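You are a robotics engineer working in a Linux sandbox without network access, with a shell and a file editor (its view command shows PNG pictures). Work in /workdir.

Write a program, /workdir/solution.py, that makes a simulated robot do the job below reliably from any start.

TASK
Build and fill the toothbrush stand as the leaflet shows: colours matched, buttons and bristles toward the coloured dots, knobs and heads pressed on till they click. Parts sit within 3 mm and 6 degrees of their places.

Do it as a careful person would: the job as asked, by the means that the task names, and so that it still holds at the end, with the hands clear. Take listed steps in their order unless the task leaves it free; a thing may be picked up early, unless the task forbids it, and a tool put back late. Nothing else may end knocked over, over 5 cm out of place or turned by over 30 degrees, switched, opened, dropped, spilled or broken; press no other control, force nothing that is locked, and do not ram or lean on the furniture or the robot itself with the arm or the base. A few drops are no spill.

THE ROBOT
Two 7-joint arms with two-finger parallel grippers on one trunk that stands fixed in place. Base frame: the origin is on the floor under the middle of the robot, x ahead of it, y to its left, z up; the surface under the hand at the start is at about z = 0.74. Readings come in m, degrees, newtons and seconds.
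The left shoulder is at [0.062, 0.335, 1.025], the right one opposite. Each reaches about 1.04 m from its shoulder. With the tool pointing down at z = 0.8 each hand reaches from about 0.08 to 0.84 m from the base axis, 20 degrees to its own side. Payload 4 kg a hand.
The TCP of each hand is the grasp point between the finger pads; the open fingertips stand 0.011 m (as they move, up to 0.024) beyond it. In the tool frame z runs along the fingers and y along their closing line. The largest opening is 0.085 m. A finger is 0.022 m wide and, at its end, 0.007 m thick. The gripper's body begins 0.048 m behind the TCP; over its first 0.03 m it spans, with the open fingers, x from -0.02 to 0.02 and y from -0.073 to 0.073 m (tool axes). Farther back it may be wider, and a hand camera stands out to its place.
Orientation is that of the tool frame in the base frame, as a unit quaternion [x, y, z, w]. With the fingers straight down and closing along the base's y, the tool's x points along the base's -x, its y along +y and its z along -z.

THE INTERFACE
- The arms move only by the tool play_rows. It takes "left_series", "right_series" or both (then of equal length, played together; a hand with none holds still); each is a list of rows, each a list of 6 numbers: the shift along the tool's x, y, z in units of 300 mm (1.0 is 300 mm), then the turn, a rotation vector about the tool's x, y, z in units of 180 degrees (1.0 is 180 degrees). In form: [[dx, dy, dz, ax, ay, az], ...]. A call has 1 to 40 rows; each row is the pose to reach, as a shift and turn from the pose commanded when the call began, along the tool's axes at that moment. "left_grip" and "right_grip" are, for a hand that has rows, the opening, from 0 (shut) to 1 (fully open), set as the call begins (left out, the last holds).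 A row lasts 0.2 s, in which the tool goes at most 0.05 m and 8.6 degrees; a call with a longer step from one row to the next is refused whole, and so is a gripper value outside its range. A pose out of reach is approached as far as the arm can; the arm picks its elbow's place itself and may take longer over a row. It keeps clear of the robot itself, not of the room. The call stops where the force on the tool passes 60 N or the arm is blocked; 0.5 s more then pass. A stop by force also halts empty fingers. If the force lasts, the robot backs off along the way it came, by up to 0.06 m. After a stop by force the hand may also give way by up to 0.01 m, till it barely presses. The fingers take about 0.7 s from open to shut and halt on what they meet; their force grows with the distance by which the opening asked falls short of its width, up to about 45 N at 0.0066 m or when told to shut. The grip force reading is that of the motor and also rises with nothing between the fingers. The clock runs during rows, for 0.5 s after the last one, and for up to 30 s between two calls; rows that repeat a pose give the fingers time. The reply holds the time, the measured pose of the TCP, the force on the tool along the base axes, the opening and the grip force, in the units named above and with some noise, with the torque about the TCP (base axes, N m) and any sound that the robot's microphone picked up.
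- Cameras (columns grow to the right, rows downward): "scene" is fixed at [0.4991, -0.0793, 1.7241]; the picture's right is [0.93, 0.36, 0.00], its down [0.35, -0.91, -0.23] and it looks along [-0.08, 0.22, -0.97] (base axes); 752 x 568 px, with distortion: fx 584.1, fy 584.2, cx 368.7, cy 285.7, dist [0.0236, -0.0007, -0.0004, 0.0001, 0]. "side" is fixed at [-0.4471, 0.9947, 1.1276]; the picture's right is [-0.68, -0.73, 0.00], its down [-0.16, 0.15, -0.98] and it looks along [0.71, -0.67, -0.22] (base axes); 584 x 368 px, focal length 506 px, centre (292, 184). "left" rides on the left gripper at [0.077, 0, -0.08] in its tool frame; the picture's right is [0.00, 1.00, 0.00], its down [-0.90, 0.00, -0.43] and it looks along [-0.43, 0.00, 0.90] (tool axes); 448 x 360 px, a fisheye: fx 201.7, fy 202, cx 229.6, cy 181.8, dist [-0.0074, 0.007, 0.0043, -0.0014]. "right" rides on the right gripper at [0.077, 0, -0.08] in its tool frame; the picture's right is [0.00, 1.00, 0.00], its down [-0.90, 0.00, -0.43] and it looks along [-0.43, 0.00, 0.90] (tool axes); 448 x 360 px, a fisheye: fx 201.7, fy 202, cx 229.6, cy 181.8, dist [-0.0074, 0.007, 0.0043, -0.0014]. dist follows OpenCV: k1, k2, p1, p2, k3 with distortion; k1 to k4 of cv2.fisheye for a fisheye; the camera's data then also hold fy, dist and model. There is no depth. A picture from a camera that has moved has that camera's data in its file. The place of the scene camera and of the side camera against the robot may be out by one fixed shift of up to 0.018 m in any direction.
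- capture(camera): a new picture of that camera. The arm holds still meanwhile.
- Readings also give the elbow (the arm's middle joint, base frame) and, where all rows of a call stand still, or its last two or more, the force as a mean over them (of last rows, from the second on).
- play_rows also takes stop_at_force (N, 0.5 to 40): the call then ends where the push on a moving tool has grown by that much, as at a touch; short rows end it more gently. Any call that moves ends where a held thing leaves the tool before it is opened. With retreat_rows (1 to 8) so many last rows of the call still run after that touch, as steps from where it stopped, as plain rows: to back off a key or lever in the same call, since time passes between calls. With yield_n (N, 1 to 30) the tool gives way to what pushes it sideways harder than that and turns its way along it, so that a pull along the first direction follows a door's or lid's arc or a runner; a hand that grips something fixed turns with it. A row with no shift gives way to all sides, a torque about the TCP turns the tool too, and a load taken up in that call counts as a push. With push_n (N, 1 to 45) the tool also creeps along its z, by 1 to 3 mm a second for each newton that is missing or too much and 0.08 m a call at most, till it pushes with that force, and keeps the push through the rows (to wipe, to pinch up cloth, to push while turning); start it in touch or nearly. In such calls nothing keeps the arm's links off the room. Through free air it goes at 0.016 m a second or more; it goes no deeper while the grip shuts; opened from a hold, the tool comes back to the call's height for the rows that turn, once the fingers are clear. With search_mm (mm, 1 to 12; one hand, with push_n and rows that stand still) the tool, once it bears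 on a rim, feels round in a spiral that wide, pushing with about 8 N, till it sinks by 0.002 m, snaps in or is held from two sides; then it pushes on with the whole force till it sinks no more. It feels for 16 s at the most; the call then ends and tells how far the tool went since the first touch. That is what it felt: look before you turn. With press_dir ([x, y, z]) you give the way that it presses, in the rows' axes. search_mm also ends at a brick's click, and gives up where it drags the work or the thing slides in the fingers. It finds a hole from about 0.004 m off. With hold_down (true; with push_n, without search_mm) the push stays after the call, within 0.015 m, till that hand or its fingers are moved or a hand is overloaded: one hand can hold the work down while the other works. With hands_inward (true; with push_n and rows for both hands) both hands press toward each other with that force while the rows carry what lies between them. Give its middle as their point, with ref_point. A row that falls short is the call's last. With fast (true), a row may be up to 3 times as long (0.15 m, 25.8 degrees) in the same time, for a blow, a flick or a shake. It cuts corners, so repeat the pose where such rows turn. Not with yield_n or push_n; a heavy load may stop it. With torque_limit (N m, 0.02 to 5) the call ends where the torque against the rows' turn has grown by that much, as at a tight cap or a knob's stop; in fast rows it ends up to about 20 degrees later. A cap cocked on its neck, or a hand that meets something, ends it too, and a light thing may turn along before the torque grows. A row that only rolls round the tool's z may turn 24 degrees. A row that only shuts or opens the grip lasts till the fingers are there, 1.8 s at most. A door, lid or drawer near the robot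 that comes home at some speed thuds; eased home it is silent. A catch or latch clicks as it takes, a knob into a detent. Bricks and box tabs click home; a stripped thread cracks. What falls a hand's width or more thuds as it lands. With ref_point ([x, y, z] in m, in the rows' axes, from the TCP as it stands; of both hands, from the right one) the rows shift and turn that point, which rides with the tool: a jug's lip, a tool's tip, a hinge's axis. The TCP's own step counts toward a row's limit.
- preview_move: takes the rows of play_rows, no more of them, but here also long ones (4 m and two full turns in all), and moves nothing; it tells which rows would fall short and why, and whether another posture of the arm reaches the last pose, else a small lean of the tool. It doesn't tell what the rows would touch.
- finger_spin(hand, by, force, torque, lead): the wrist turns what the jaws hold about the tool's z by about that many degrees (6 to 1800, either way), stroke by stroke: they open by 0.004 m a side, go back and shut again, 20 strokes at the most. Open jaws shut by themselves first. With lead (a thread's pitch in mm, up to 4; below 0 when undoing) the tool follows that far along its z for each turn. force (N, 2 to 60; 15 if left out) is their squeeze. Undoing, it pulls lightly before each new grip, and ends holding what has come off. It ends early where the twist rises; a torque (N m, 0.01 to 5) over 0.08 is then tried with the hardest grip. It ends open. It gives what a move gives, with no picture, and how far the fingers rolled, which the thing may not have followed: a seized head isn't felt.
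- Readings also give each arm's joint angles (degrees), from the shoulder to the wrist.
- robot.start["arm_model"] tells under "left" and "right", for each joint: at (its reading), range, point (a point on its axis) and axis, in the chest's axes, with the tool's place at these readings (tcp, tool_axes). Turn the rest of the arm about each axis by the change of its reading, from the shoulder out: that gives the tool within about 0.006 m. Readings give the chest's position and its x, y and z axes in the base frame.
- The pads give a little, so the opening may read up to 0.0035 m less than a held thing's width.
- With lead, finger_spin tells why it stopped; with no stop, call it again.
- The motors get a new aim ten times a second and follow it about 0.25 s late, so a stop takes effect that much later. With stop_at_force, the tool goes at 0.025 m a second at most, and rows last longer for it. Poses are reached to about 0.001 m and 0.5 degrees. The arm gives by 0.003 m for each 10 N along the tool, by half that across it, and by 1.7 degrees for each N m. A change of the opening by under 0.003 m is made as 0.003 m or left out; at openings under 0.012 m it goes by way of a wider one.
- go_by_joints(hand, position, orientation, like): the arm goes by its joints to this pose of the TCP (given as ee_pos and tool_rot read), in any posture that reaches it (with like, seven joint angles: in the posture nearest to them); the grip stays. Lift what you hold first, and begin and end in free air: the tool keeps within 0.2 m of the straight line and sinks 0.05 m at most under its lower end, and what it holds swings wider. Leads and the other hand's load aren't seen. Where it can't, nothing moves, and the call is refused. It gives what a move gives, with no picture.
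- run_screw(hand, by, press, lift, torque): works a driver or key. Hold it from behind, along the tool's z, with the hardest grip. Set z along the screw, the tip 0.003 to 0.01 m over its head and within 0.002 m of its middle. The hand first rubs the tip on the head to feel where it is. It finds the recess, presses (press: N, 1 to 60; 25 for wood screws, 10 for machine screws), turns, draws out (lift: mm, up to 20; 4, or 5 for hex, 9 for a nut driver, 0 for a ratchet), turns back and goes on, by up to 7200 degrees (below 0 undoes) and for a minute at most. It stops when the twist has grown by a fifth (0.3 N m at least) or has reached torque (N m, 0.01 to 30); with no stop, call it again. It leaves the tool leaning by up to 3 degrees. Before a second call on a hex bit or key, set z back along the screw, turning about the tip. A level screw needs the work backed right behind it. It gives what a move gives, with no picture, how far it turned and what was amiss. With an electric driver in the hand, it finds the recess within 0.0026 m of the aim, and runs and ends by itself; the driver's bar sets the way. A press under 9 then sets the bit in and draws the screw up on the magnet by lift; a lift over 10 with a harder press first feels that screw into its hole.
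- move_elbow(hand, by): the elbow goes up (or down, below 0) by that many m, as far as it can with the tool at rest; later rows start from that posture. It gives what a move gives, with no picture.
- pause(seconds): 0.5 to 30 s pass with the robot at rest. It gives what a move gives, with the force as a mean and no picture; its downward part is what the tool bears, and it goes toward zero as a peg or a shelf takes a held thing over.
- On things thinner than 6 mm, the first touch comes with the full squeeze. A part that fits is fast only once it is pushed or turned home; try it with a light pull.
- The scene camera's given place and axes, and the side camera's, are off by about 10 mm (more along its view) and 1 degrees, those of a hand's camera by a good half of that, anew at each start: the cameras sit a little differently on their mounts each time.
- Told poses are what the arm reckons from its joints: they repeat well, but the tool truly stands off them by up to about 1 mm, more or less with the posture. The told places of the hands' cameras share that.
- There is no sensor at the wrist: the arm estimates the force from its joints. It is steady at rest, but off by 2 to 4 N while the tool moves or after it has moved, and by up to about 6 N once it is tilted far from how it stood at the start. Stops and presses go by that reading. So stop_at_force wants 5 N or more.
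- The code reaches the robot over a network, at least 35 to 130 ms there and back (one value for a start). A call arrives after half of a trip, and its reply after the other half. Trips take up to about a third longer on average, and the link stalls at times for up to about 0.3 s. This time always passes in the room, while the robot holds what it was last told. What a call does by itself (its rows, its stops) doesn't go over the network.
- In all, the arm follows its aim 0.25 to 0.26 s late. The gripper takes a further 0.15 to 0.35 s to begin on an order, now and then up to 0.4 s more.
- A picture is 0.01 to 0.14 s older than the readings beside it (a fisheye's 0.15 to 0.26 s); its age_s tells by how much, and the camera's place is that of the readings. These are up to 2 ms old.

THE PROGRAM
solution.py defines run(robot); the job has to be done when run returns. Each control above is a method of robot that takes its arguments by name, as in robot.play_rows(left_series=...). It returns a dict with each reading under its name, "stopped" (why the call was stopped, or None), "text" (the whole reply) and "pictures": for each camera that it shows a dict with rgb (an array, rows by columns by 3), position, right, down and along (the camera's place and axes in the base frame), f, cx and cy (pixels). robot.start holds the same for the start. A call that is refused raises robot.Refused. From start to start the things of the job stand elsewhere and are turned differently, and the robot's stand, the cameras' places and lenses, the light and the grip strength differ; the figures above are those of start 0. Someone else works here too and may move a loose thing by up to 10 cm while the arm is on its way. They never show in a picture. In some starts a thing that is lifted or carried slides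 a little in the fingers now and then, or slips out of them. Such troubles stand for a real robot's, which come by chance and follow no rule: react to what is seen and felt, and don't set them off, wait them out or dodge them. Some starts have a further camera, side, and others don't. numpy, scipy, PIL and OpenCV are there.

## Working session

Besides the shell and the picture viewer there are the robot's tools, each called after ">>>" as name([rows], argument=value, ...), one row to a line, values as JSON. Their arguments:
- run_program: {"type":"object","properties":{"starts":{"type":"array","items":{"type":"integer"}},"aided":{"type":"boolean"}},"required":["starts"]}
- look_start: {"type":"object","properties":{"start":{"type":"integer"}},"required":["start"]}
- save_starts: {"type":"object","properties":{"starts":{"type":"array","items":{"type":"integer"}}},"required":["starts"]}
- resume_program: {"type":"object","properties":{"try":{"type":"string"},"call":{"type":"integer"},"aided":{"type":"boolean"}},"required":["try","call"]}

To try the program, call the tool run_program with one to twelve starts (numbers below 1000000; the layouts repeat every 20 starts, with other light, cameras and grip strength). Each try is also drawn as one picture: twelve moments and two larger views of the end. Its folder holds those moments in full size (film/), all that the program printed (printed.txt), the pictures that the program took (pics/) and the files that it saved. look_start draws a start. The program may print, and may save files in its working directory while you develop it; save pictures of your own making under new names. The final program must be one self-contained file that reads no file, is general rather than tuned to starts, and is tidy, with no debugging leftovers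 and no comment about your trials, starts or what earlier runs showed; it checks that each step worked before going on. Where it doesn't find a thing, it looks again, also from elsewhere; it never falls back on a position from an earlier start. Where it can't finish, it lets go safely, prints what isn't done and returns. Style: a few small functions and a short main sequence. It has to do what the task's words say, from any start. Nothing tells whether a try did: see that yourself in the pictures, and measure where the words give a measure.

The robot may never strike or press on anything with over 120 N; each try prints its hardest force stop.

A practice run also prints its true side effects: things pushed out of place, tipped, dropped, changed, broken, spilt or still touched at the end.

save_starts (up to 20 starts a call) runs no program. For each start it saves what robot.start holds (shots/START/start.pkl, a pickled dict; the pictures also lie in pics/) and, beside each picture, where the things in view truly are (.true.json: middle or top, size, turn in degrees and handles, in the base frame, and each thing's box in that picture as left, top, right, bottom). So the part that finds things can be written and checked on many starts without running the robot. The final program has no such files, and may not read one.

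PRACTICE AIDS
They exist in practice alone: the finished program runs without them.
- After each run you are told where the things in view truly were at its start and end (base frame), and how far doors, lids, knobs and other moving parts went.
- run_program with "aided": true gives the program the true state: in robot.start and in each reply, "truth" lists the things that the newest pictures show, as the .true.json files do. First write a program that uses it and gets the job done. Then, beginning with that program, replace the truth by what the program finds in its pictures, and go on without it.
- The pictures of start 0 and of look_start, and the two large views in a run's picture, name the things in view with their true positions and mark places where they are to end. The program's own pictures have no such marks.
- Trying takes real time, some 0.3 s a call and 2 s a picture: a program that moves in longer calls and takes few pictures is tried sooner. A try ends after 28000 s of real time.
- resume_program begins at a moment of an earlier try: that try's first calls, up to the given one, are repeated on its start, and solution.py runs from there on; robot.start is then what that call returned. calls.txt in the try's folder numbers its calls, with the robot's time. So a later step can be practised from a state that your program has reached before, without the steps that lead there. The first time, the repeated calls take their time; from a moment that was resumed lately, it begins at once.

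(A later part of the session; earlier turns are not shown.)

```bash
cd /workdir && ls && wc -l src/*.py && cat src/a_head.py src/b_view.py
```

```text
__pycache__
build.py
calib.pkl
cases.pkl
dev.py
devlib.py
drops_wrap.py
e1.py
e2.py
e20.py
e21.py
e22.py
e23.py
e24.py
e3.py
e4.py
e5.py
e6.py
e7.py
ed.py
ev.py
evp.py
gal.py
gal2.py
geo.py
h.pkl
kin.py
lg
main.py
mech.py
mont.py
mount0l.npy
mount0r.npy
o1
o2
off.py
pics
runs
shots
snapb.py
solution.py
src
src_ctx7_start
src_ctx8_start
src_ctx9_start
start0
syn.pkl
syn.py
t1.py
t10.py
t11.py
t12.py
t13.py
t14.py
t15.py
t16.py
t17.py
t18.py
t1l.py
t2.py
t20.py
t21.py
t22.py
t23.py
t24.py
t25.py
t26.py
t27.py
t28.py
t29.py
t3.py
t30.py
t31.py
t32.py
t33.py
t34.py
t35.py
t36.py
t37.py
t4.py
t40.py
t42.py
t43.py
t44.py
t45.py
t46.py
t5.py
t50.py
t51.py
t52.py
t53.py
t54.py
t55.py
t6.py
t60.py
t61.py
t62.py
t7.py
t8.py
t9.py
truth.py
v
wrap.py
   98 src/a_head.py
  245 src/b_view.py
   91 src/c_base.py
  251 src/d_parts.py
  190 src/e_arm.py
  265 src/f_bench.py
  285 src/g_job.py
 1425 total
"""Build and fill the toothbrush stand, guided by the two hand cameras."""
import itertools
from collections import namedtuple
from contextlib import contextmanager

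import cv2
import numpy as np
from numpy.linalg import inv, norm
from scipy.optimize import least_squares
from scipy.spatial import cKDTree
from scipy.spatial.transform import Rotation

MM = 1e-3
TABLE = 0.74
UP = np.array([0.0, 0.0, 1.0])
STANDING, ORIGIN = np.eye(4), np.zeros((1, 3))
COLOURS = ("red", "green", "blue", "purple")
# Middle and half width of each hue in degrees, and its least saturation.
HUES = {"red": (2, 20, 0.3), "wood": (36, 13, 0.2), "yellow": (52, 9, 0.45), "green": (118, 42, 0.2),
        "teal": (178, 25, 0.25), "blue": (222, 22, 0.25), "purple": (270, 28, 0.2)}


class Trouble(Exception):
    """A step did not work."""


class Blocked(Trouble):
    """No hand can take a part to where it is to go."""


# ------------------------------------------------------------------ geometry
# A pose is a 4 x 4 matrix. Angles are in degrees.

def wrap(angle, period=360):
    return (angle + period / 2) % period - period / 2


def unit(v):
    return v / (norm(v, axis=-1, keepdims=True) + 1e-12)


def bearing(v):
    return np.degrees(np.arctan2(v[1], v[0]))


def rigid(position, rotation):
    pose = np.eye(4)
    pose[:3, :3], pose[:3, 3] = rotation.as_matrix(), position
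    return pose


def upright(position=(0, 0, 0), yaw=0):
    return rigid(position, Rotation.from_euler("z", yaw, degrees=True))


def raised(pose, by):
    return upright(by * UP) @ pose


def nudged(pose, x, pivot):
    """The pose after a shift x[:3] and a turn x[3:] in the axes of the pivot."""
    return pivot @ rigid(x[:3], Rotation.from_rotvec(x[3:], degrees=True)) @ inv(pivot) @ pose


def variants(pose, pivot, *ranges):
    """The pose after each mix of these shifts (mm) and turns in the axes of the pivot, and the mixes."""
    mixes = np.array(list(itertools.product(*ranges)), float)
    steps = np.tile(np.eye(4), (len(mixes), 1, 1))
    steps[:, :3, :3], steps[:, :3, 3] = Rotation.from_rotvec(mixes[:, 3:], degrees=True).as_matrix(), mixes[:, :3] * MM
    return pivot @ steps @ inv(pivot) @ pose, mixes


def apply(pose, points):
    return points @ pose[:3, :3].T + pose[:3, 3]


def spot_of(pose):
    return pose[:3, 3]


def yaw_of(pose):
    return bearing(pose[:3, 0])


def tilt_of(pose):
    """0 for a thing that stands, 90 for one that lies and 180 for one that is upside down."""
    return 90 * round(1 - pose[2, 2])


def chunks(rows, most=8000):
    return np.array_split(rows, len(rows) // most + 1)


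def grid(middle, half, step):
    x, y = (np.linspace(-h, h, round(2 * h / step) + 1) for h in np.broadcast_to(half, 2))
    return np.stack(np.broadcast_arrays(x[:, None], y, 0.0), -1).reshape(-1, 3) + middle


# ------------------------------------------------------------------ pictures

class View:
    """A hand camera's picture, with the pose of the camera and of the fingers."""

    def __init__(self, picture, mount, gains, hand, opening):
        self.rgb = picture["rgb"].astype(np.float32) * gains.astype(np.float32)
        axes = np.array([picture[k] for k in ("right", "down", "along")]).T
        self.told = rigid(picture["position"], Rotation.from_matrix(axes))
        self.focal = np.array([picture["f"], picture["fy"]], np.float32)
        self.centre = np.array([picture["cx"], picture["cy"]], np.float32)
        self.dist = np.array([*picture["dist"][::-1], 1], np.float32)
        self.hand, self.maps = hand, {}
        self.remount(mount)
        rows, columns = np.indices(self.rgb.shape[:2])
        self.free = (rows > 3) & (np.hypot(columns - picture["cx"], rows - picture["cy"]) < 1.04 * picture["f"])
        boxes = [itertools.product((x0, x1), side * np.linspace(y0, y1, 4), np.linspace(z0, z1, 4))
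                 for side in (-1, 1) for x0, x1, y0, y1, z0, z1 in hand_boxes(opening)[:4]]
        self.free = self.free_of([apply(hand, np.array(list(box)) * MM) for box in boxes])

    def remount(self, mount):
        """Correct the camera's told pose by a shift and a turn in its own axes."""
        pose = nudged(self.told, mount, self.told)
        self.eye, self.axes = spot_of(pose), pose[:3, :3]

    def project(self, points):
        q = (points - self.eye.astype(points.dtype)) @ self.axes.astype(points.dtype)
        off = np.hypot(q[..., 0], q[..., 1]) + 1e-9
        angle = np.arctan2(off, q[..., 2])
        return q[..., :2] * (angle * np.polyval(self.dist, angle * angle) / off)[..., None] * self.focal + self.centre

    def free_of(self, bodies):
        """The mask of the usable pixels that none of the bodies covers; each is given by points on it."""
        free = self.free.astype(np.uint8)
        for points in bodies:
            cv2.fillConvexPoly(free, cv2.convexHull(self.project(points).round().astype(np.int32)), 0)
        return free

    def shows(self, pixels, bodies=()):
        free = self.free_of(bodies) if bodies else self.free
        return sample(free, pixels.reshape(len(pixels), -1, 2), cv2.INTER_NEAREST).reshape(pixels.shape[:-1])

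    def map(self, name):
        """How strongly each pixel has a colour, or is on an edge. For white, and pale beside the table, only differences count."""
        if name not in self.maps:
            smooth = cv2.GaussianBlur(self.rgb, (0, 0), 0.6) + 4
            hue, saturation, _ = cv2.split(cv2.cvtColor(smooth, cv2.COLOR_RGB2HSV))
            if name == "white":
                self.maps[name] = 2.2 * np.log(np.maximum(smooth.min(2), 45)) - 3 * np.maximum(saturation, 0.12)
            elif name == "pale":
                self.maps[name] = np.maximum(self.map("white"), np.percentile(self.map("white")[self.free > 0], 60))
            elif name == "edge":
                slope = norm(np.gradient(np.log(smooth[..., 1] + 30)), axis=0)
                self.maps[name] = 1.5 * cv2.GaussianBlur(np.tanh(14 * slope), (0, 0), 0.7)
            else:
                middle, width, least = HUES[name]
                self.maps[name] = (np.clip(3 * (1 - abs(wrap(hue - middle)) / width), 0, 1)
                                   * np.clip(2 * saturation / least - 1, 0, 1))
        return self.maps[name]


def sample(image, pixels, how=cv2.INTER_LINEAR):
    return cv2.remap(image, pixels.astype(np.float32), None, how, borderMode=cv2.BORDER_REPLICATE)


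def white_balance(picture):
    """Channel gains that make the table grey."""
    pixels = picture["rgb"][20:200, 100:350].reshape(-1, 3).astype(float)
    grey = np.median(pixels[(np.ptp(pixels, axis=1) < 0.25 * pixels.max(1)) & (pixels.max(1) > 40)], axis=0)
    return grey.mean() / grey


def hand_boxes(opening):
    """The bulk of one half of the hand as boxes (x0, x1, y0, y1, z0, z1), in mm in the tool's frame."""
    gap = opening / MM / 2
    tip = np.interp(gap, [10, 19, 27.5, 35, 42.5], [24, 23, 20.5, 16.5, 11])
    wide = min(gap + 38, 74)
    return np.array([[-11, 11, gap, gap + 9, -13, tip], [-11, 11, gap, gap + 20, -13, -2], [-14, 14, gap, wide, -50, -12],
                     [-20, 20, 0, wide, -83, -48], [0, 101, 0, 25, -115, -78], [-56, 79, 0, 46, -330, -83]])


# Rough search. A probe is a colour, a point that has it and a point nearby that has not, in mm.

def contrast(view, probes, poses, round_=False):
    """How well the probes fit at each pose, and what share of them the picture shows.

    Those of a round thing are first turned until their x axis points away from the camera.
    """
    spots, axes = poses[:, :3, 3].astype(np.float32), poses[:, :3, :3].transpose(0, 2, 1).astype(np.float32)
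    if round_:
        axes[:, 1] = unit(np.cross(axes[:, 2], spots - view.eye))
        axes[:, 0] = np.cross(axes[:, 1], axes[:, 2])
    score, seen = 0, 0
    for colour in sorted({probe[0] for probe in probes}):
        pairs = np.array([probe[1:] for probe in probes if probe[0] == colour], np.float32) * MM
        inner, outer = (view.project(spots[:, None] + pairs[:, k] @ axes) for k in (0, 1))
        shown = view.shows(inner) & view.shows(outer)
        step = sample(view.map(colour), inner) - sample(view.map(colour), outer)
        score, seen = score + (np.clip(step, -0.5, 1) * shown).sum(1), seen + shown.sum(1)
    return score / len(probes), seen / len(probes)


def rate(views, probes, spots, stance=STANDING, round_=True):
    """The probes' mean fit over the pictures that show them, for a thing that has this stance at each spot."""
    if not len(spots):
        return np.zeros(0)
    poses = stance + np.pad(spots[..., None], ((0, 0), (0, 1), (3, 0)))
    score, seen = np.hstack([np.sum([contrast(view, probes, chunk, round_) for view in views], 0) for chunk in chunks(poses)])
    return score / (np.maximum(seen, 0.8) + 0.1 * (len(views) - 1))


def peaks(spots, scores, count, apart):
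    """The indices of the best spots, best first."""
    scores, found = scores.copy(), []
    for _ in range(count):
        found.append(scores.argmax())
        scores[norm(spots - spots[found[-1]], axis=1) < apart] = -1
    return found


def best_poses(views, probes, spots, stances=(STANDING,), round_=True):
    """Up to four poses at which the probes fit well, the best first."""
    if not len(spots):
        return []
    scores = np.array([rate(views, probes, spots, stance, round_) for stance in stances])
    return [upright(spots[k]) @ stances[scores[:, k].argmax()] for k in peaks(spots, scores.max(0), 4, 0.007)
            if scores[:, k].max() > max(0.27, 0.7 * scores.max())]


def disc_probes(colour, inner, outer, height, count=8):
    return [(colour, (inner * np.cos(a), inner * np.sin(a), height), (outer * np.cos(a), outer * np.sin(a), height))
            for a in np.arange(count) * 2 * np.pi / count]


def rod_probes(colour, inner, outer, *heights):
    return [(colour, (0, side * inner, h), (0, side * outer, h)) for h in heights for side in (-1, 1)]


def end_probes(colour, inner, outer, height):
    """Probes across the far rim of a top or, with radii below zero, the near rim of a foot."""
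    return [(colour, (x * inner, y * inner, height), (x * outer, y * outer, height))
            for x, y in ((0.8, -0.6), (1, 0), (0.8, 0.6))]


# Fine fit. An outline is an array of rows (point, tangent), in mm.

def ring(radius, height, middle=(0, 0), facing=0, span=360, count=24):
    a = np.radians(facing + span * ((np.arange(count) + 0.5) / count - 0.5))
    c, s = np.cos(a), np.sin(a)
    return np.column_stack([middle[0] + radius * c, middle[1] + radius * s, height + 0 * a, -s, c, 0 * a])


def arc(eye, radius, height, count=8):
    """The half of a ring toward the eye or, with a radius below zero, away from it."""
    return ring(radius, height, facing=bearing(eye), span=140, count=count)


def badge(x, height, radius, facing=0, span=360, count=10):
    """A ring that stands upright across the x axis."""
    return ring(radius, x, (0, height), facing, span, count)[:, [2, 0, 1, 5, 3, 4]]


def line(start, end, count=8):
    start, end = np.array(start, float), np.array(end, float)
    share = np.linspace(0.12, 0.88, count)[:, None]
    return np.hstack([start + share * (end - start), np.tile(unit(end - start), (count, 1))])


def rectangle(half_x, half_y, height, count=6):
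    corners = [(x * half_x, y * half_y, height) for x, y in ((1, 1), (-1, 1), (-1, -1), (1, -1))]
    return np.vstack([line(corners[k - 1], corners[k], count) for k in range(4)])


def flanks(eye, *profile):
    """The two sides of a round shaft with this profile of (radius, height) pairs, as seen from eye."""
    rows = []
    for low, high in zip(profile, profile[1:]):
        spread = np.degrees(np.arccos(min(1, low[0] / np.hypot(*eye[:2]))))
        for side in (upright(yaw=bearing(eye) + a) for a in (-spread, spread)):
            rows.append(line(*(apply(side, np.array([r, 0, h])) for r, h in (low, high)), 4))
    return np.vstack(rows)


def posed(outline, pose):
    return apply(pose, outline[:, :3] * MM), outline[:, 3:] @ pose[:3, :3].T


def find_edges(view, points, tangents, reach):
    """For each point the nearest strong edge across the tangent: its pixel, normal, weight and visibility."""
    pixels = view.project(points)
    normals = unit(view.project(points + 1e-4 * tangents) - pixels) @ [[0, 1], [-1, 0]]
    steps = np.arange(-reach - 1, reach + 1.01, 0.25)
    profile = sample(view.rgb, pixels[:, None] + steps[:, None] * normals[:, None], cv2.INTER_CUBIC)
    slope = norm(profile[:, 6:] - profile[:, :-6], axis=2) / (profile.mean((1, 2))[:, None] + 40)
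    before, here, after = slope[:, :-2], slope[:, 1:-1], slope[:, 2:]
    steps = steps[4:-4]
    merit = here * (here >= before) * (here >= after) * np.exp(-0.5 * (steps / reach) ** 2)
    best = np.arange(len(points)), merit.argmax(1)
    shift = steps[best[1]] + 0.125 * (before[best] - after[best]) / (before[best] - 2 * here[best] + after[best] - 1e-9)
    weights = np.clip(merit[best] / 0.15 - 0.3, 0, 1)
    return pixels + np.clip(shift, -reach, reach)[:, None] * normals, normals, weights, view.shows(pixels)


def fit_edges(views, model, guess, spread, reaches=(3, 2, 1.5)):
    """Move a model onto the pictures' edges. model(view, x) gives points and tangents.

    spread tells how far each parameter may be from its guess. Returns the parameters and the
    share of the visible outline that then lies on an edge.
    """
    guess, spread = np.array(guess, float), np.array(spread, float)
    x = guess

    def misses(x):
        return np.concatenate([((v.project(model(v, x)[0]) - pixels) * normals).sum(1)
                               for v, (pixels, normals, _, _) in zip(views, found)])

    def residuals(x, scale):
        robust = scale * np.arctan(misses(x) * weights * shown / scale)
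        return np.r_[robust, 0.4 * (x - guess) / spread]

    for reach in reaches:
        found = [find_edges(v, *model(v, x), reach) for v in views]
        weights, shown = (np.concatenate([f[k] for f in found]) for k in (2, 3))
        x = least_squares(residuals, x, x_scale=spread, max_nfev=8, args=(0.35 * reach,)).x
    return x, ((abs(misses(x)) < 0.9) * weights * shown).sum() / max(shown.sum(), 0.4 * len(shown))


def fit_pose(views, outline, guess, spread, pivot=None, reaches=(3, 2, 1.5)):
    """Fit the pose of outline(eye); spread is in mm and degrees, in the axes of the pivot."""
    pivot = guess if pivot is None else pivot
    lines = {view: outline(apply(inv(guess), view.eye) / MM) for view in views}
    x, support = fit_edges(views, lambda view, x: posed(lines[view], nudged(guess, x, pivot)), np.zeros(6),
                           np.multiply(spread, [MM, MM, MM, 1, 1, 1]), reaches)
    return nudged(guess, x, pivot), support


def agreement(view, outline, poses):
    """How well an outline lies on a picture's edges at each of these poses."""
    points, tangents = (rows @ poses[:, :3, :3].transpose(0, 2, 1) for rows in (outline[:, :3] * MM, outline[:, 3:]))
    pixels = view.project(points + poses[:, None, :3, 3])
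    normals = unit(view.project(points + poses[:, None, :3, 3] + 1e-4 * tangents) - pixels) @ [[0, 1], [-1, 0]]
    inner, outer = (sample(view.rgb, pixels + side * normals) for side in (-0.8, 0.8))
    return (np.tanh(6 * norm(inner - outer, axis=2) / ((inner + outer).mean(2) + 80)) * view.shows(pixels)).mean(1)
```

```bash
cd /workdir && cat src/f_bench.py
```

```text
# ------------------------------------------------------------------ the bench

# Places to look from: the first on the table, the others from the base and toward the arm's own side.
FIRST_LOOKS = ((0.45, 0.05), (0.4, 0.22), (0.56, 0.22))
CLOSE_LOOKS = ((0.01, 0, 0.96, 0, -5), (0.05, -0.06, 0.875, 0, -10), (0.04, 0.06, 0.875, 15, 0),
               (0.03, 0.05, 0.875, 70, 0), (-0.01, 0.03, 0.875, 130, 0), (0.02, 0, 0.875, 10, -25), (0, 0, 1.06, 0, -10))
WIDE_LOOKS = ((0.1, 0.1, 1.08, 0, -10), (-0.05, 0.2, 1.08, 0, 0), (-0.05, 0.38, 1.08, 0, 0), (0.11, 0.35, 1.08, 0, -5))
OTHER_LOOKS = ((-0.1, 0.03, 1.06, 90, 0), (-0.08, 0.3, 1.06, 120, 0), (0.1, 0.48, 1.06, 90, 0), (0.12, 0.2, 1.08, 70, 0))
SEARCH_ORDER = ("handle", "head", "rail", "post", "cup", "beaker", "timer", "tube", "knob")

WORK_AREA = (0.3, 0.62)  # half its depth and half its width, round the base
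SIGHT = np.linspace([0.077, 0, -0.08], [0.02, 0, -0.007], 10)  # from the camera toward the pads

Plan = namedtuple("Plan", "arm yaw lean grip turn")


class Bench:
    """What is known of the things on the table, and the arms that work there."""

    def __init__(self, robot):
        self.arms = [Arm(robot, side) for side in ("left", "right")]
        self.parts = [Part(name, colour) for name in KINDS for colour in
                      (COLOURS if name in ("cup", "handle", "head") else [None] * (2 if name in ("post", "knob") else 1))]
        self.active, self.base, self.stations = self.arms[0], None, None
        self.leaflet, self.racks = [], []

    def named(self, name):
        return [part for part in self.parts if part.name == name]

    def call(self, arm):
        """Make room for this arm, or straighten its posture where its elbow has swung aside."""
        if self.active is not arm or abs(arm.reading("joint angles")[2]) > 45:
            self.active.park()
        self.active = arm

    def tops(self, but=None, racks=True):
        """Points on all that stands on the table."""
        parts = [part.bulk() for part in self.parts if part is not but and part.pose is not None]
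        return np.vstack([apply(self.base, BASE_TOP), *self.leaflet, *parts, *self.racks * racks])

    def hover(self, arm, hand, least=TABLE):
        """Stand safely above a pose."""
        tops, aim = self.tops(), arm.aim_for(hand)
        aim[2] = max(headroom(aim[None], tops, 0.03)[0], least)
        arm.travel(hand_pose(arm.within_reach(aim)), tops)

    def tour(self, arm, looks):
        self.call(arm)
        arm.rise(HIGH)
        arm.grip(0.085)
        x, y, _ = spot_of(self.base)
        return [arm.look_from(x + dx, y + arm.sign * dy, *rest) for dx, dy, *rest in looks]

    def find_base(self, arm):
        """Find the base by its dots; returns its rough pose."""
        self.call(arm)
        arm.rise(HIGH)
        for x, y in FIRST_LOOKS:
            base = base_in(arm.look_from(x, arm.sign * y, 1.08, 0, -5), [x, arm.sign * y])
            if base is not None:
                return base
        raise Trouble("the base is not found")

    def measure_base(self, arm):
        """Measure the base from close by, and with it this arm's camera."""
        for _ in range(3):
            self.base = self.find_base(arm)
            views = self.tour(arm, CLOSE_LOOKS)
            measured = calibrate(views, self.base)
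            if measured is not None:
                arm.mount, self.base = measured
                arm.border = arm.sign * self.base[1, 3] + WORK_AREA[1]
                self.stations = read_stations(views, self.base)
                return
        raise Trouble("the base does not match its pictures")

    def follow_base(self, view, held=(), guess=None):
        """Measure anew where the stand is; returns whether the picture shows it there."""
        placed = [part for part in self.parts if part.placed]
        marks = BASE_MARKS[view.shows(view.project(posed(BASE_MARKS, self.base)[0]), [*held, *(p.bulk() for p in placed)]) > 0]
        for rail in (part for part in placed if part.name == "rail"):
            points, tangents = posed(rail.body(None), inv(self.base) @ rail.pose)
            marks = np.vstack([marks, np.hstack([points / MM, tangents])])
        base, support = fit_pose([view], lambda eye: marks, self.base if guess is None else guess,
                                 (1.5, 1.5, 0.1, 0.02, 0.02, 0.3), reaches=(4, 2, 1.5))
        if support > 0.45:
            for part in placed:
                part.pose = base @ inv(self.base) @ part.pose
            self.base = base
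        return support > 0.45

    def free_spots(self, part, middle, half, racks=False):
        """Where the part may be on the free table round a spot; in its rack too, unless racks count as in the way."""
        spots = grid([*middle[:2], self.base[2, 3] - BASE_HEIGHT + part.kind.rest * MM * (not racks)], half, 0.004)
        room = cKDTree(self.tops(part, racks)[:, :2]).query(spots[:, :2])[0]
        return spots[room > np.clip(0.7 * part.kind.steps[0][0], 8, 14) * MM]

    def search(self, part, views, middle, half):
        """Look round a spot for a lost part. It may stand, lie or lean on the table or on any wood, but is not sunk in them."""
        def nearby(*groups):
            spots = np.vstack([group + shift for group in groups for shift in grid([0, 0, 0], 0.0025, 0.005)])
            return spots[(abs(spots[:, :2] - middle[:2]) < half).all(1)]

        def sunk(pose):
            core = apply(pose, np.outer(np.linspace(0.15, 0.85, 6), part.length * MM * UP))
            x, y, z = (tops[:, None] - core).T
            return tilt_of(pose) < 180 and (core[:, 2].min() < TABLE or ((np.hypot(x, y) < 0.007) & (z > 0) & (z < 0.04)).any())

        others, tops = [other for other in self.parts if other is not part and other.pose is not None], self.tops(part)
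        for view in views:
            view.free = view.free_of([other.bulk() for other in others if other.length > 30 or other.colour == (part.colour or "")])
        wood = nearby(apply(self.base, BASE_TOP), *self.racks, *(other.bulk() for other in others if other.name == "rail"))
        stands = np.vstack([self.free_spots(part, middle, half), wood, nearby(*(spot_of(self.goal(p)) for p in self.parts))])
        lies = np.vstack([self.free_spots(part, middle, half, True), wood]) + 0.004 * UP
        down = [choice for choice in fallen(views, part, fallen_guesses(views, part, lies)) if not sunk(choice[1])]
        return likeliest([*standing(views, part, stands, rise=4), *down])

    def look_round(self, part, spot):
        """Look for a lost part from three sides of a spot, and then from closer by."""
        views = []
        for height, away, half, yaws in ((HIGH, 0.11, 0.2, (70, 180, 290)), (TABLE + 0.2, 0.05, 0.11, (260, 150, 50))):
            arm = max(self.arms, key=lambda arm: arm.sign * spot[1] + 0.2 * (arm is self.active))
            self.call(arm)
            arm.rise(HIGH)
            arm.grip(0.085)
            for yaw in bearing(spot - arm.shoulder) + arm.sign * np.array(yaws):
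                x, y, _ = apply(upright(spot, yaw), np.array([-away, 0, 0]))
                self.hover(arm, hand_pose([x, y, 0, yaw, 0, 0]), height)
                views.append(arm.look())
            part.pose = self.search(part, views, spot, half)
            spot = spot if part.pose is None else spot_of(part.pivot(part.pose))
        self.call(arm)

    def seek(self, part):
        """Look over the whole table for a lost part, and then closely at what may be it."""
        for looks in (WIDE_LOOKS, OTHER_LOOKS):
            for arm in sorted(self.arms, key=lambda arm: arm is not self.active):
                guess = self.search(part, self.tour(arm, looks), spot_of(self.base) + [0.06, 0, 0], WORK_AREA)
                if guess is not None:
                    self.look_round(part, spot_of(part.pivot(guess)))
                if part.pose is not None:
                    return
        raise Trouble("it is not found")

    def survey(self):
        """Find the base, the leaflet and the parts, and give each part its site."""
        for arm in self.arms:
            arm.park()
        views = []
        for arm in self.arms:
            self.measure_base(arm)
            views += self.tour(arm, WIDE_LOOKS)
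        leaflet = find_leaflet(views, self.base)
        if leaflet is not None:
            sheet = [on_leaflet(share, y) for share in np.linspace(0, 1, 21) for y in range(-210, 211, 12)]
            self.leaflet = [apply(leaflet, np.array(sheet) * MM)]
        for part in sorted(self.parts, key=lambda part: SEARCH_ORDER.index(part.name)):
            part.pose = likeliest(standing(views, part, self.free_spots(part, spot_of(self.base) + [0.06, 0, 0], WORK_AREA)))
        found = [part for part in self.parts if part.pose is not None]
        self.racks = [grid(spot_of(part.pose) + (part.kind.rack - part.kind.rest) * MM * UP, (0.02, 0.024), 0.01) for part in found if part.kind.rack]
        for part in self.parts:
            part.site = (BACK_X, self.stations.get(part.colour, 0))
            if part.name in FRONT_POCKETS:
                part.site = (FRONT_X, FRONT_POCKETS[part.name][0])
        for name in ("post", "knob"):
            pair = sorted(self.named(name), key=lambda part: 0 if part.pose is None else -part.pose[1, 3])
            for part, y in zip(pair, POST_SITES):
                part.site = (BACK_X, y)

    def goal(self, part):
        return self.base @ upright(np.array([*part.site, part.kind.seat]) * MM)

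    def floor(self, points):
        """The height of the table, the base or the rack under each point."""
        wood = np.vstack([apply(self.base, BASE_TOP), *self.racks])
        near = norm(points[:, None, :2] - wood[:, :2], axis=2) < 0.008
        return np.where(near, wood[:, 2], self.base[2, 3] - BASE_HEIGHT).max(1)

    def hands(self, part, pose, fallen):
        """For each grip that can be had, the pose of the hand; it points down and keeps its fingertips off the floor."""
        half, hands = part.opening / MM / 2, {}
        lowest = np.array([(101, 0, -78), *itertools.product((-11, 11), (-half - 7, -half, half, half + 7), [23])]) * MM
        for grip in part.grips(fallen):
            hand = pose @ part.grip(*grip)
            if hand[2, 2] < -0.66 and abs(hand[2, 1]) < (0.12 if tilt_of(pose) == 90 else 0.45):
                points = apply(hand, lowest)
                lift = max(0, *(self.floor(points) + 0.002 - points[:, 2]))
                if points[1:, 2].min() + lift < apply(pose, grip[2] * MM * UP)[2] + 0.002:
                    hands[grip] = raised(hand, lift)
        return hands

    def strains(self, part, pose, hands, opening, watch=False):
        """For each arm and each of these hands, how awkward it is to be at the part in that pose and, if asked, to watch it."""
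        tops, ground, middle = self.tops(part), pose[2, 3] * (not tilt_of(pose)), apply(pose, part.kind.pinch * MM * UP)
        height = headroom(middle[None], tops, (part.kind.pinch + part.kind.depth) * MM if opening else 0.03)[0]
        away = norm(tops[:, :2] - middle[:2], axis=1)
        near = tops[(away > 0.008) & (away < 0.17 + np.maximum(tops[:, 2] - middle[2], 0))]
        columns = np.vstack([near - drop * UP for drop in np.arange(0, 0.25, 0.012)])
        columns = columns[columns[:, 2] > max(ground + 0.012 if ground > TABLE + 0.006 else TABLE, middle[2] - 0.04)]
        screen = cKDTree(columns)
        return {(arm, *angles): arm.strain(hand, opening, columns, height)
                + 2 * (watch and screen.query(apply(hand, SIGHT))[0].min() < 0.012)
                for arm in self.arms for angles, hand in hands.items()}

    def plan(self, part, source, spare=None):
        """The easiest way for one hand to take the part to its place, or to a spare one; or None. New ways come first."""
        fallen, goal = tilt_of(source) > 0, self.goal(part) if spare is None else spare
        if fallen and spare is None:
            return None
        hands, ends = self.hands(part, source, fallen), self.hands(part, goal, fallen)
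        picks, puts = self.strains(part, source, hands, part.opening, True), self.strains(part, goal, ends, part.opening)
        plans = [(cost + puts[arm, end, lean, height] + (not fallen) * ((lean / 22) ** 2 + 6 * (yaw not in part.kind.grips))
                  + abs(wrap(end - yaw)) / 900 + 0.2 * (arm is not self.active) + fallen * abs(height - part.length / 2) / 60
                  + sum(1 / (1 + abs(wrap(yaw - old.yaw)) / 40 + abs(lean - old.lean) / 12) for old in part.tried if old.arm is arm),
                  Plan(arm, yaw, lean, inv(source) @ hands[yaw, lean, height], end - yaw))
                 for (arm, yaw, lean, height), cost in picks.items() if cost < np.inf for end, *same in ends
                 if same == [lean, height] and (fallen or (end - yaw) % part.kind.period == 0) and puts[arm, end, lean, height] < np.inf]
        return min(plans, key=lambda plan: plan[0], default=(0, None))[1]

    def spare_place(self, part):
        """A free place on the table from which the part gets on, more upright if it has fallen and can be turned; or None."""
        spots = grid([0.44, 0, self.base[2, 3] - BASE_HEIGHT], (0.12, 0.44), 0.04)
        others, tilt = cKDTree(self.tops(part)[:, :2]), tilt_of(part.pose)
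        spots = spots[peaks(spots, others.query(spots[:, :2])[0], 8, 0.1)]
        for tilt, spot in itertools.product(sorted({max(tilt - 90, 0), tilt}), spots):
            heading = 180 + 50 * np.sign(spot[1])
            place = upright(spot) @ part.stance(tilt, heading) if tilt else upright(spot)
            onward = upright(spot) @ part.stance(tilt - 90, heading) if tilt else None
            if (others.query(part.bulk(place)[:, :2])[0].min() > 0.035 and norm(spot - spot_of(part.pose)) > 0.03
                    and self.plan(part, part.pose, place) and self.plan(part, place, onward)):
                return place
        return None

    def free_pushes(self, part):
        """The pushes that bring the part farther from everything else and no nearer to the table's edges, the best first."""
        def gaps(push):
            return others.query((part.bulk() + push)[:, :2])[0]

        def outside(push):
            return norm(np.maximum(abs(part.bulk().mean(0) + push - [0.51, 0, 0])[:2] - (0.2, 0.5), 0))

        others, lying = cKDTree(self.tops(part)[:, :2]), tilt_of(part.pose) == 90
        ways = [upright(yaw=bearing(part.pose[:3, 2]) + yaw)[:3, 0] for yaw in range(0, 360, 90 if lying else 30)]
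        pushes = [length * way for way in ways for length in (0.03, 0.06, 0.1, 0.15)]
        pushes = [push for push in pushes if gaps(push).min() > gaps(0).min() + 0.005 and outside(push) <= outside(0)
                  and all((gaps(share * push) < 0.006).sum() <= (gaps(0) < 0.006).sum() + 2 for share in np.linspace(0, 1, 8))]
        return sorted(pushes, key=lambda push: 0.1 * norm(push) - min(gaps(push).min(), 0.06))

    def way_out(self, part):
        """The arm, the hand's pose and the push by which shut fingertips bring the part into the open; or None."""
        tops, bulk = self.tops(part), part.bulk()
        for push, gap in itertools.product(self.free_pushes(part)[:8], (0.016, 0.008)):
            tip = bulk.mean(0) - unit(push) * (np.ptp(bulk @ unit(push)) / 2 + gap)
            tip[2] = tops[norm(tops[:, :2] - tip[:2], axis=1) < 0.013, 2].max(initial=TABLE) + 0.003
            hands = {(yaw, lean): hand_pose([*tip + 2e-4 * abs(lean) * UP, yaw, lean, 0]) @ upright(-0.024 * UP)
                     for yaw in ANY[::2] for lean in LEANS[1::2] if tip[2] < bulk[:, 2].max() - 0.003}
            starts = self.strains(part, part.pose, hands, 0)
            ends = self.strains(part, upright(push) @ part.pose, {key: upright(push) @ hand for key, hand in hands.items()}, 0)
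            costs = {key: starts[key] + ends[key] + (key[2] / 22) ** 2 for key in starts}
            if min(costs.values(), default=np.inf) < np.inf:
                arm, yaw, lean = min(costs, key=costs.get)
                return arm, hands[yaw, lean], push
        return None
```

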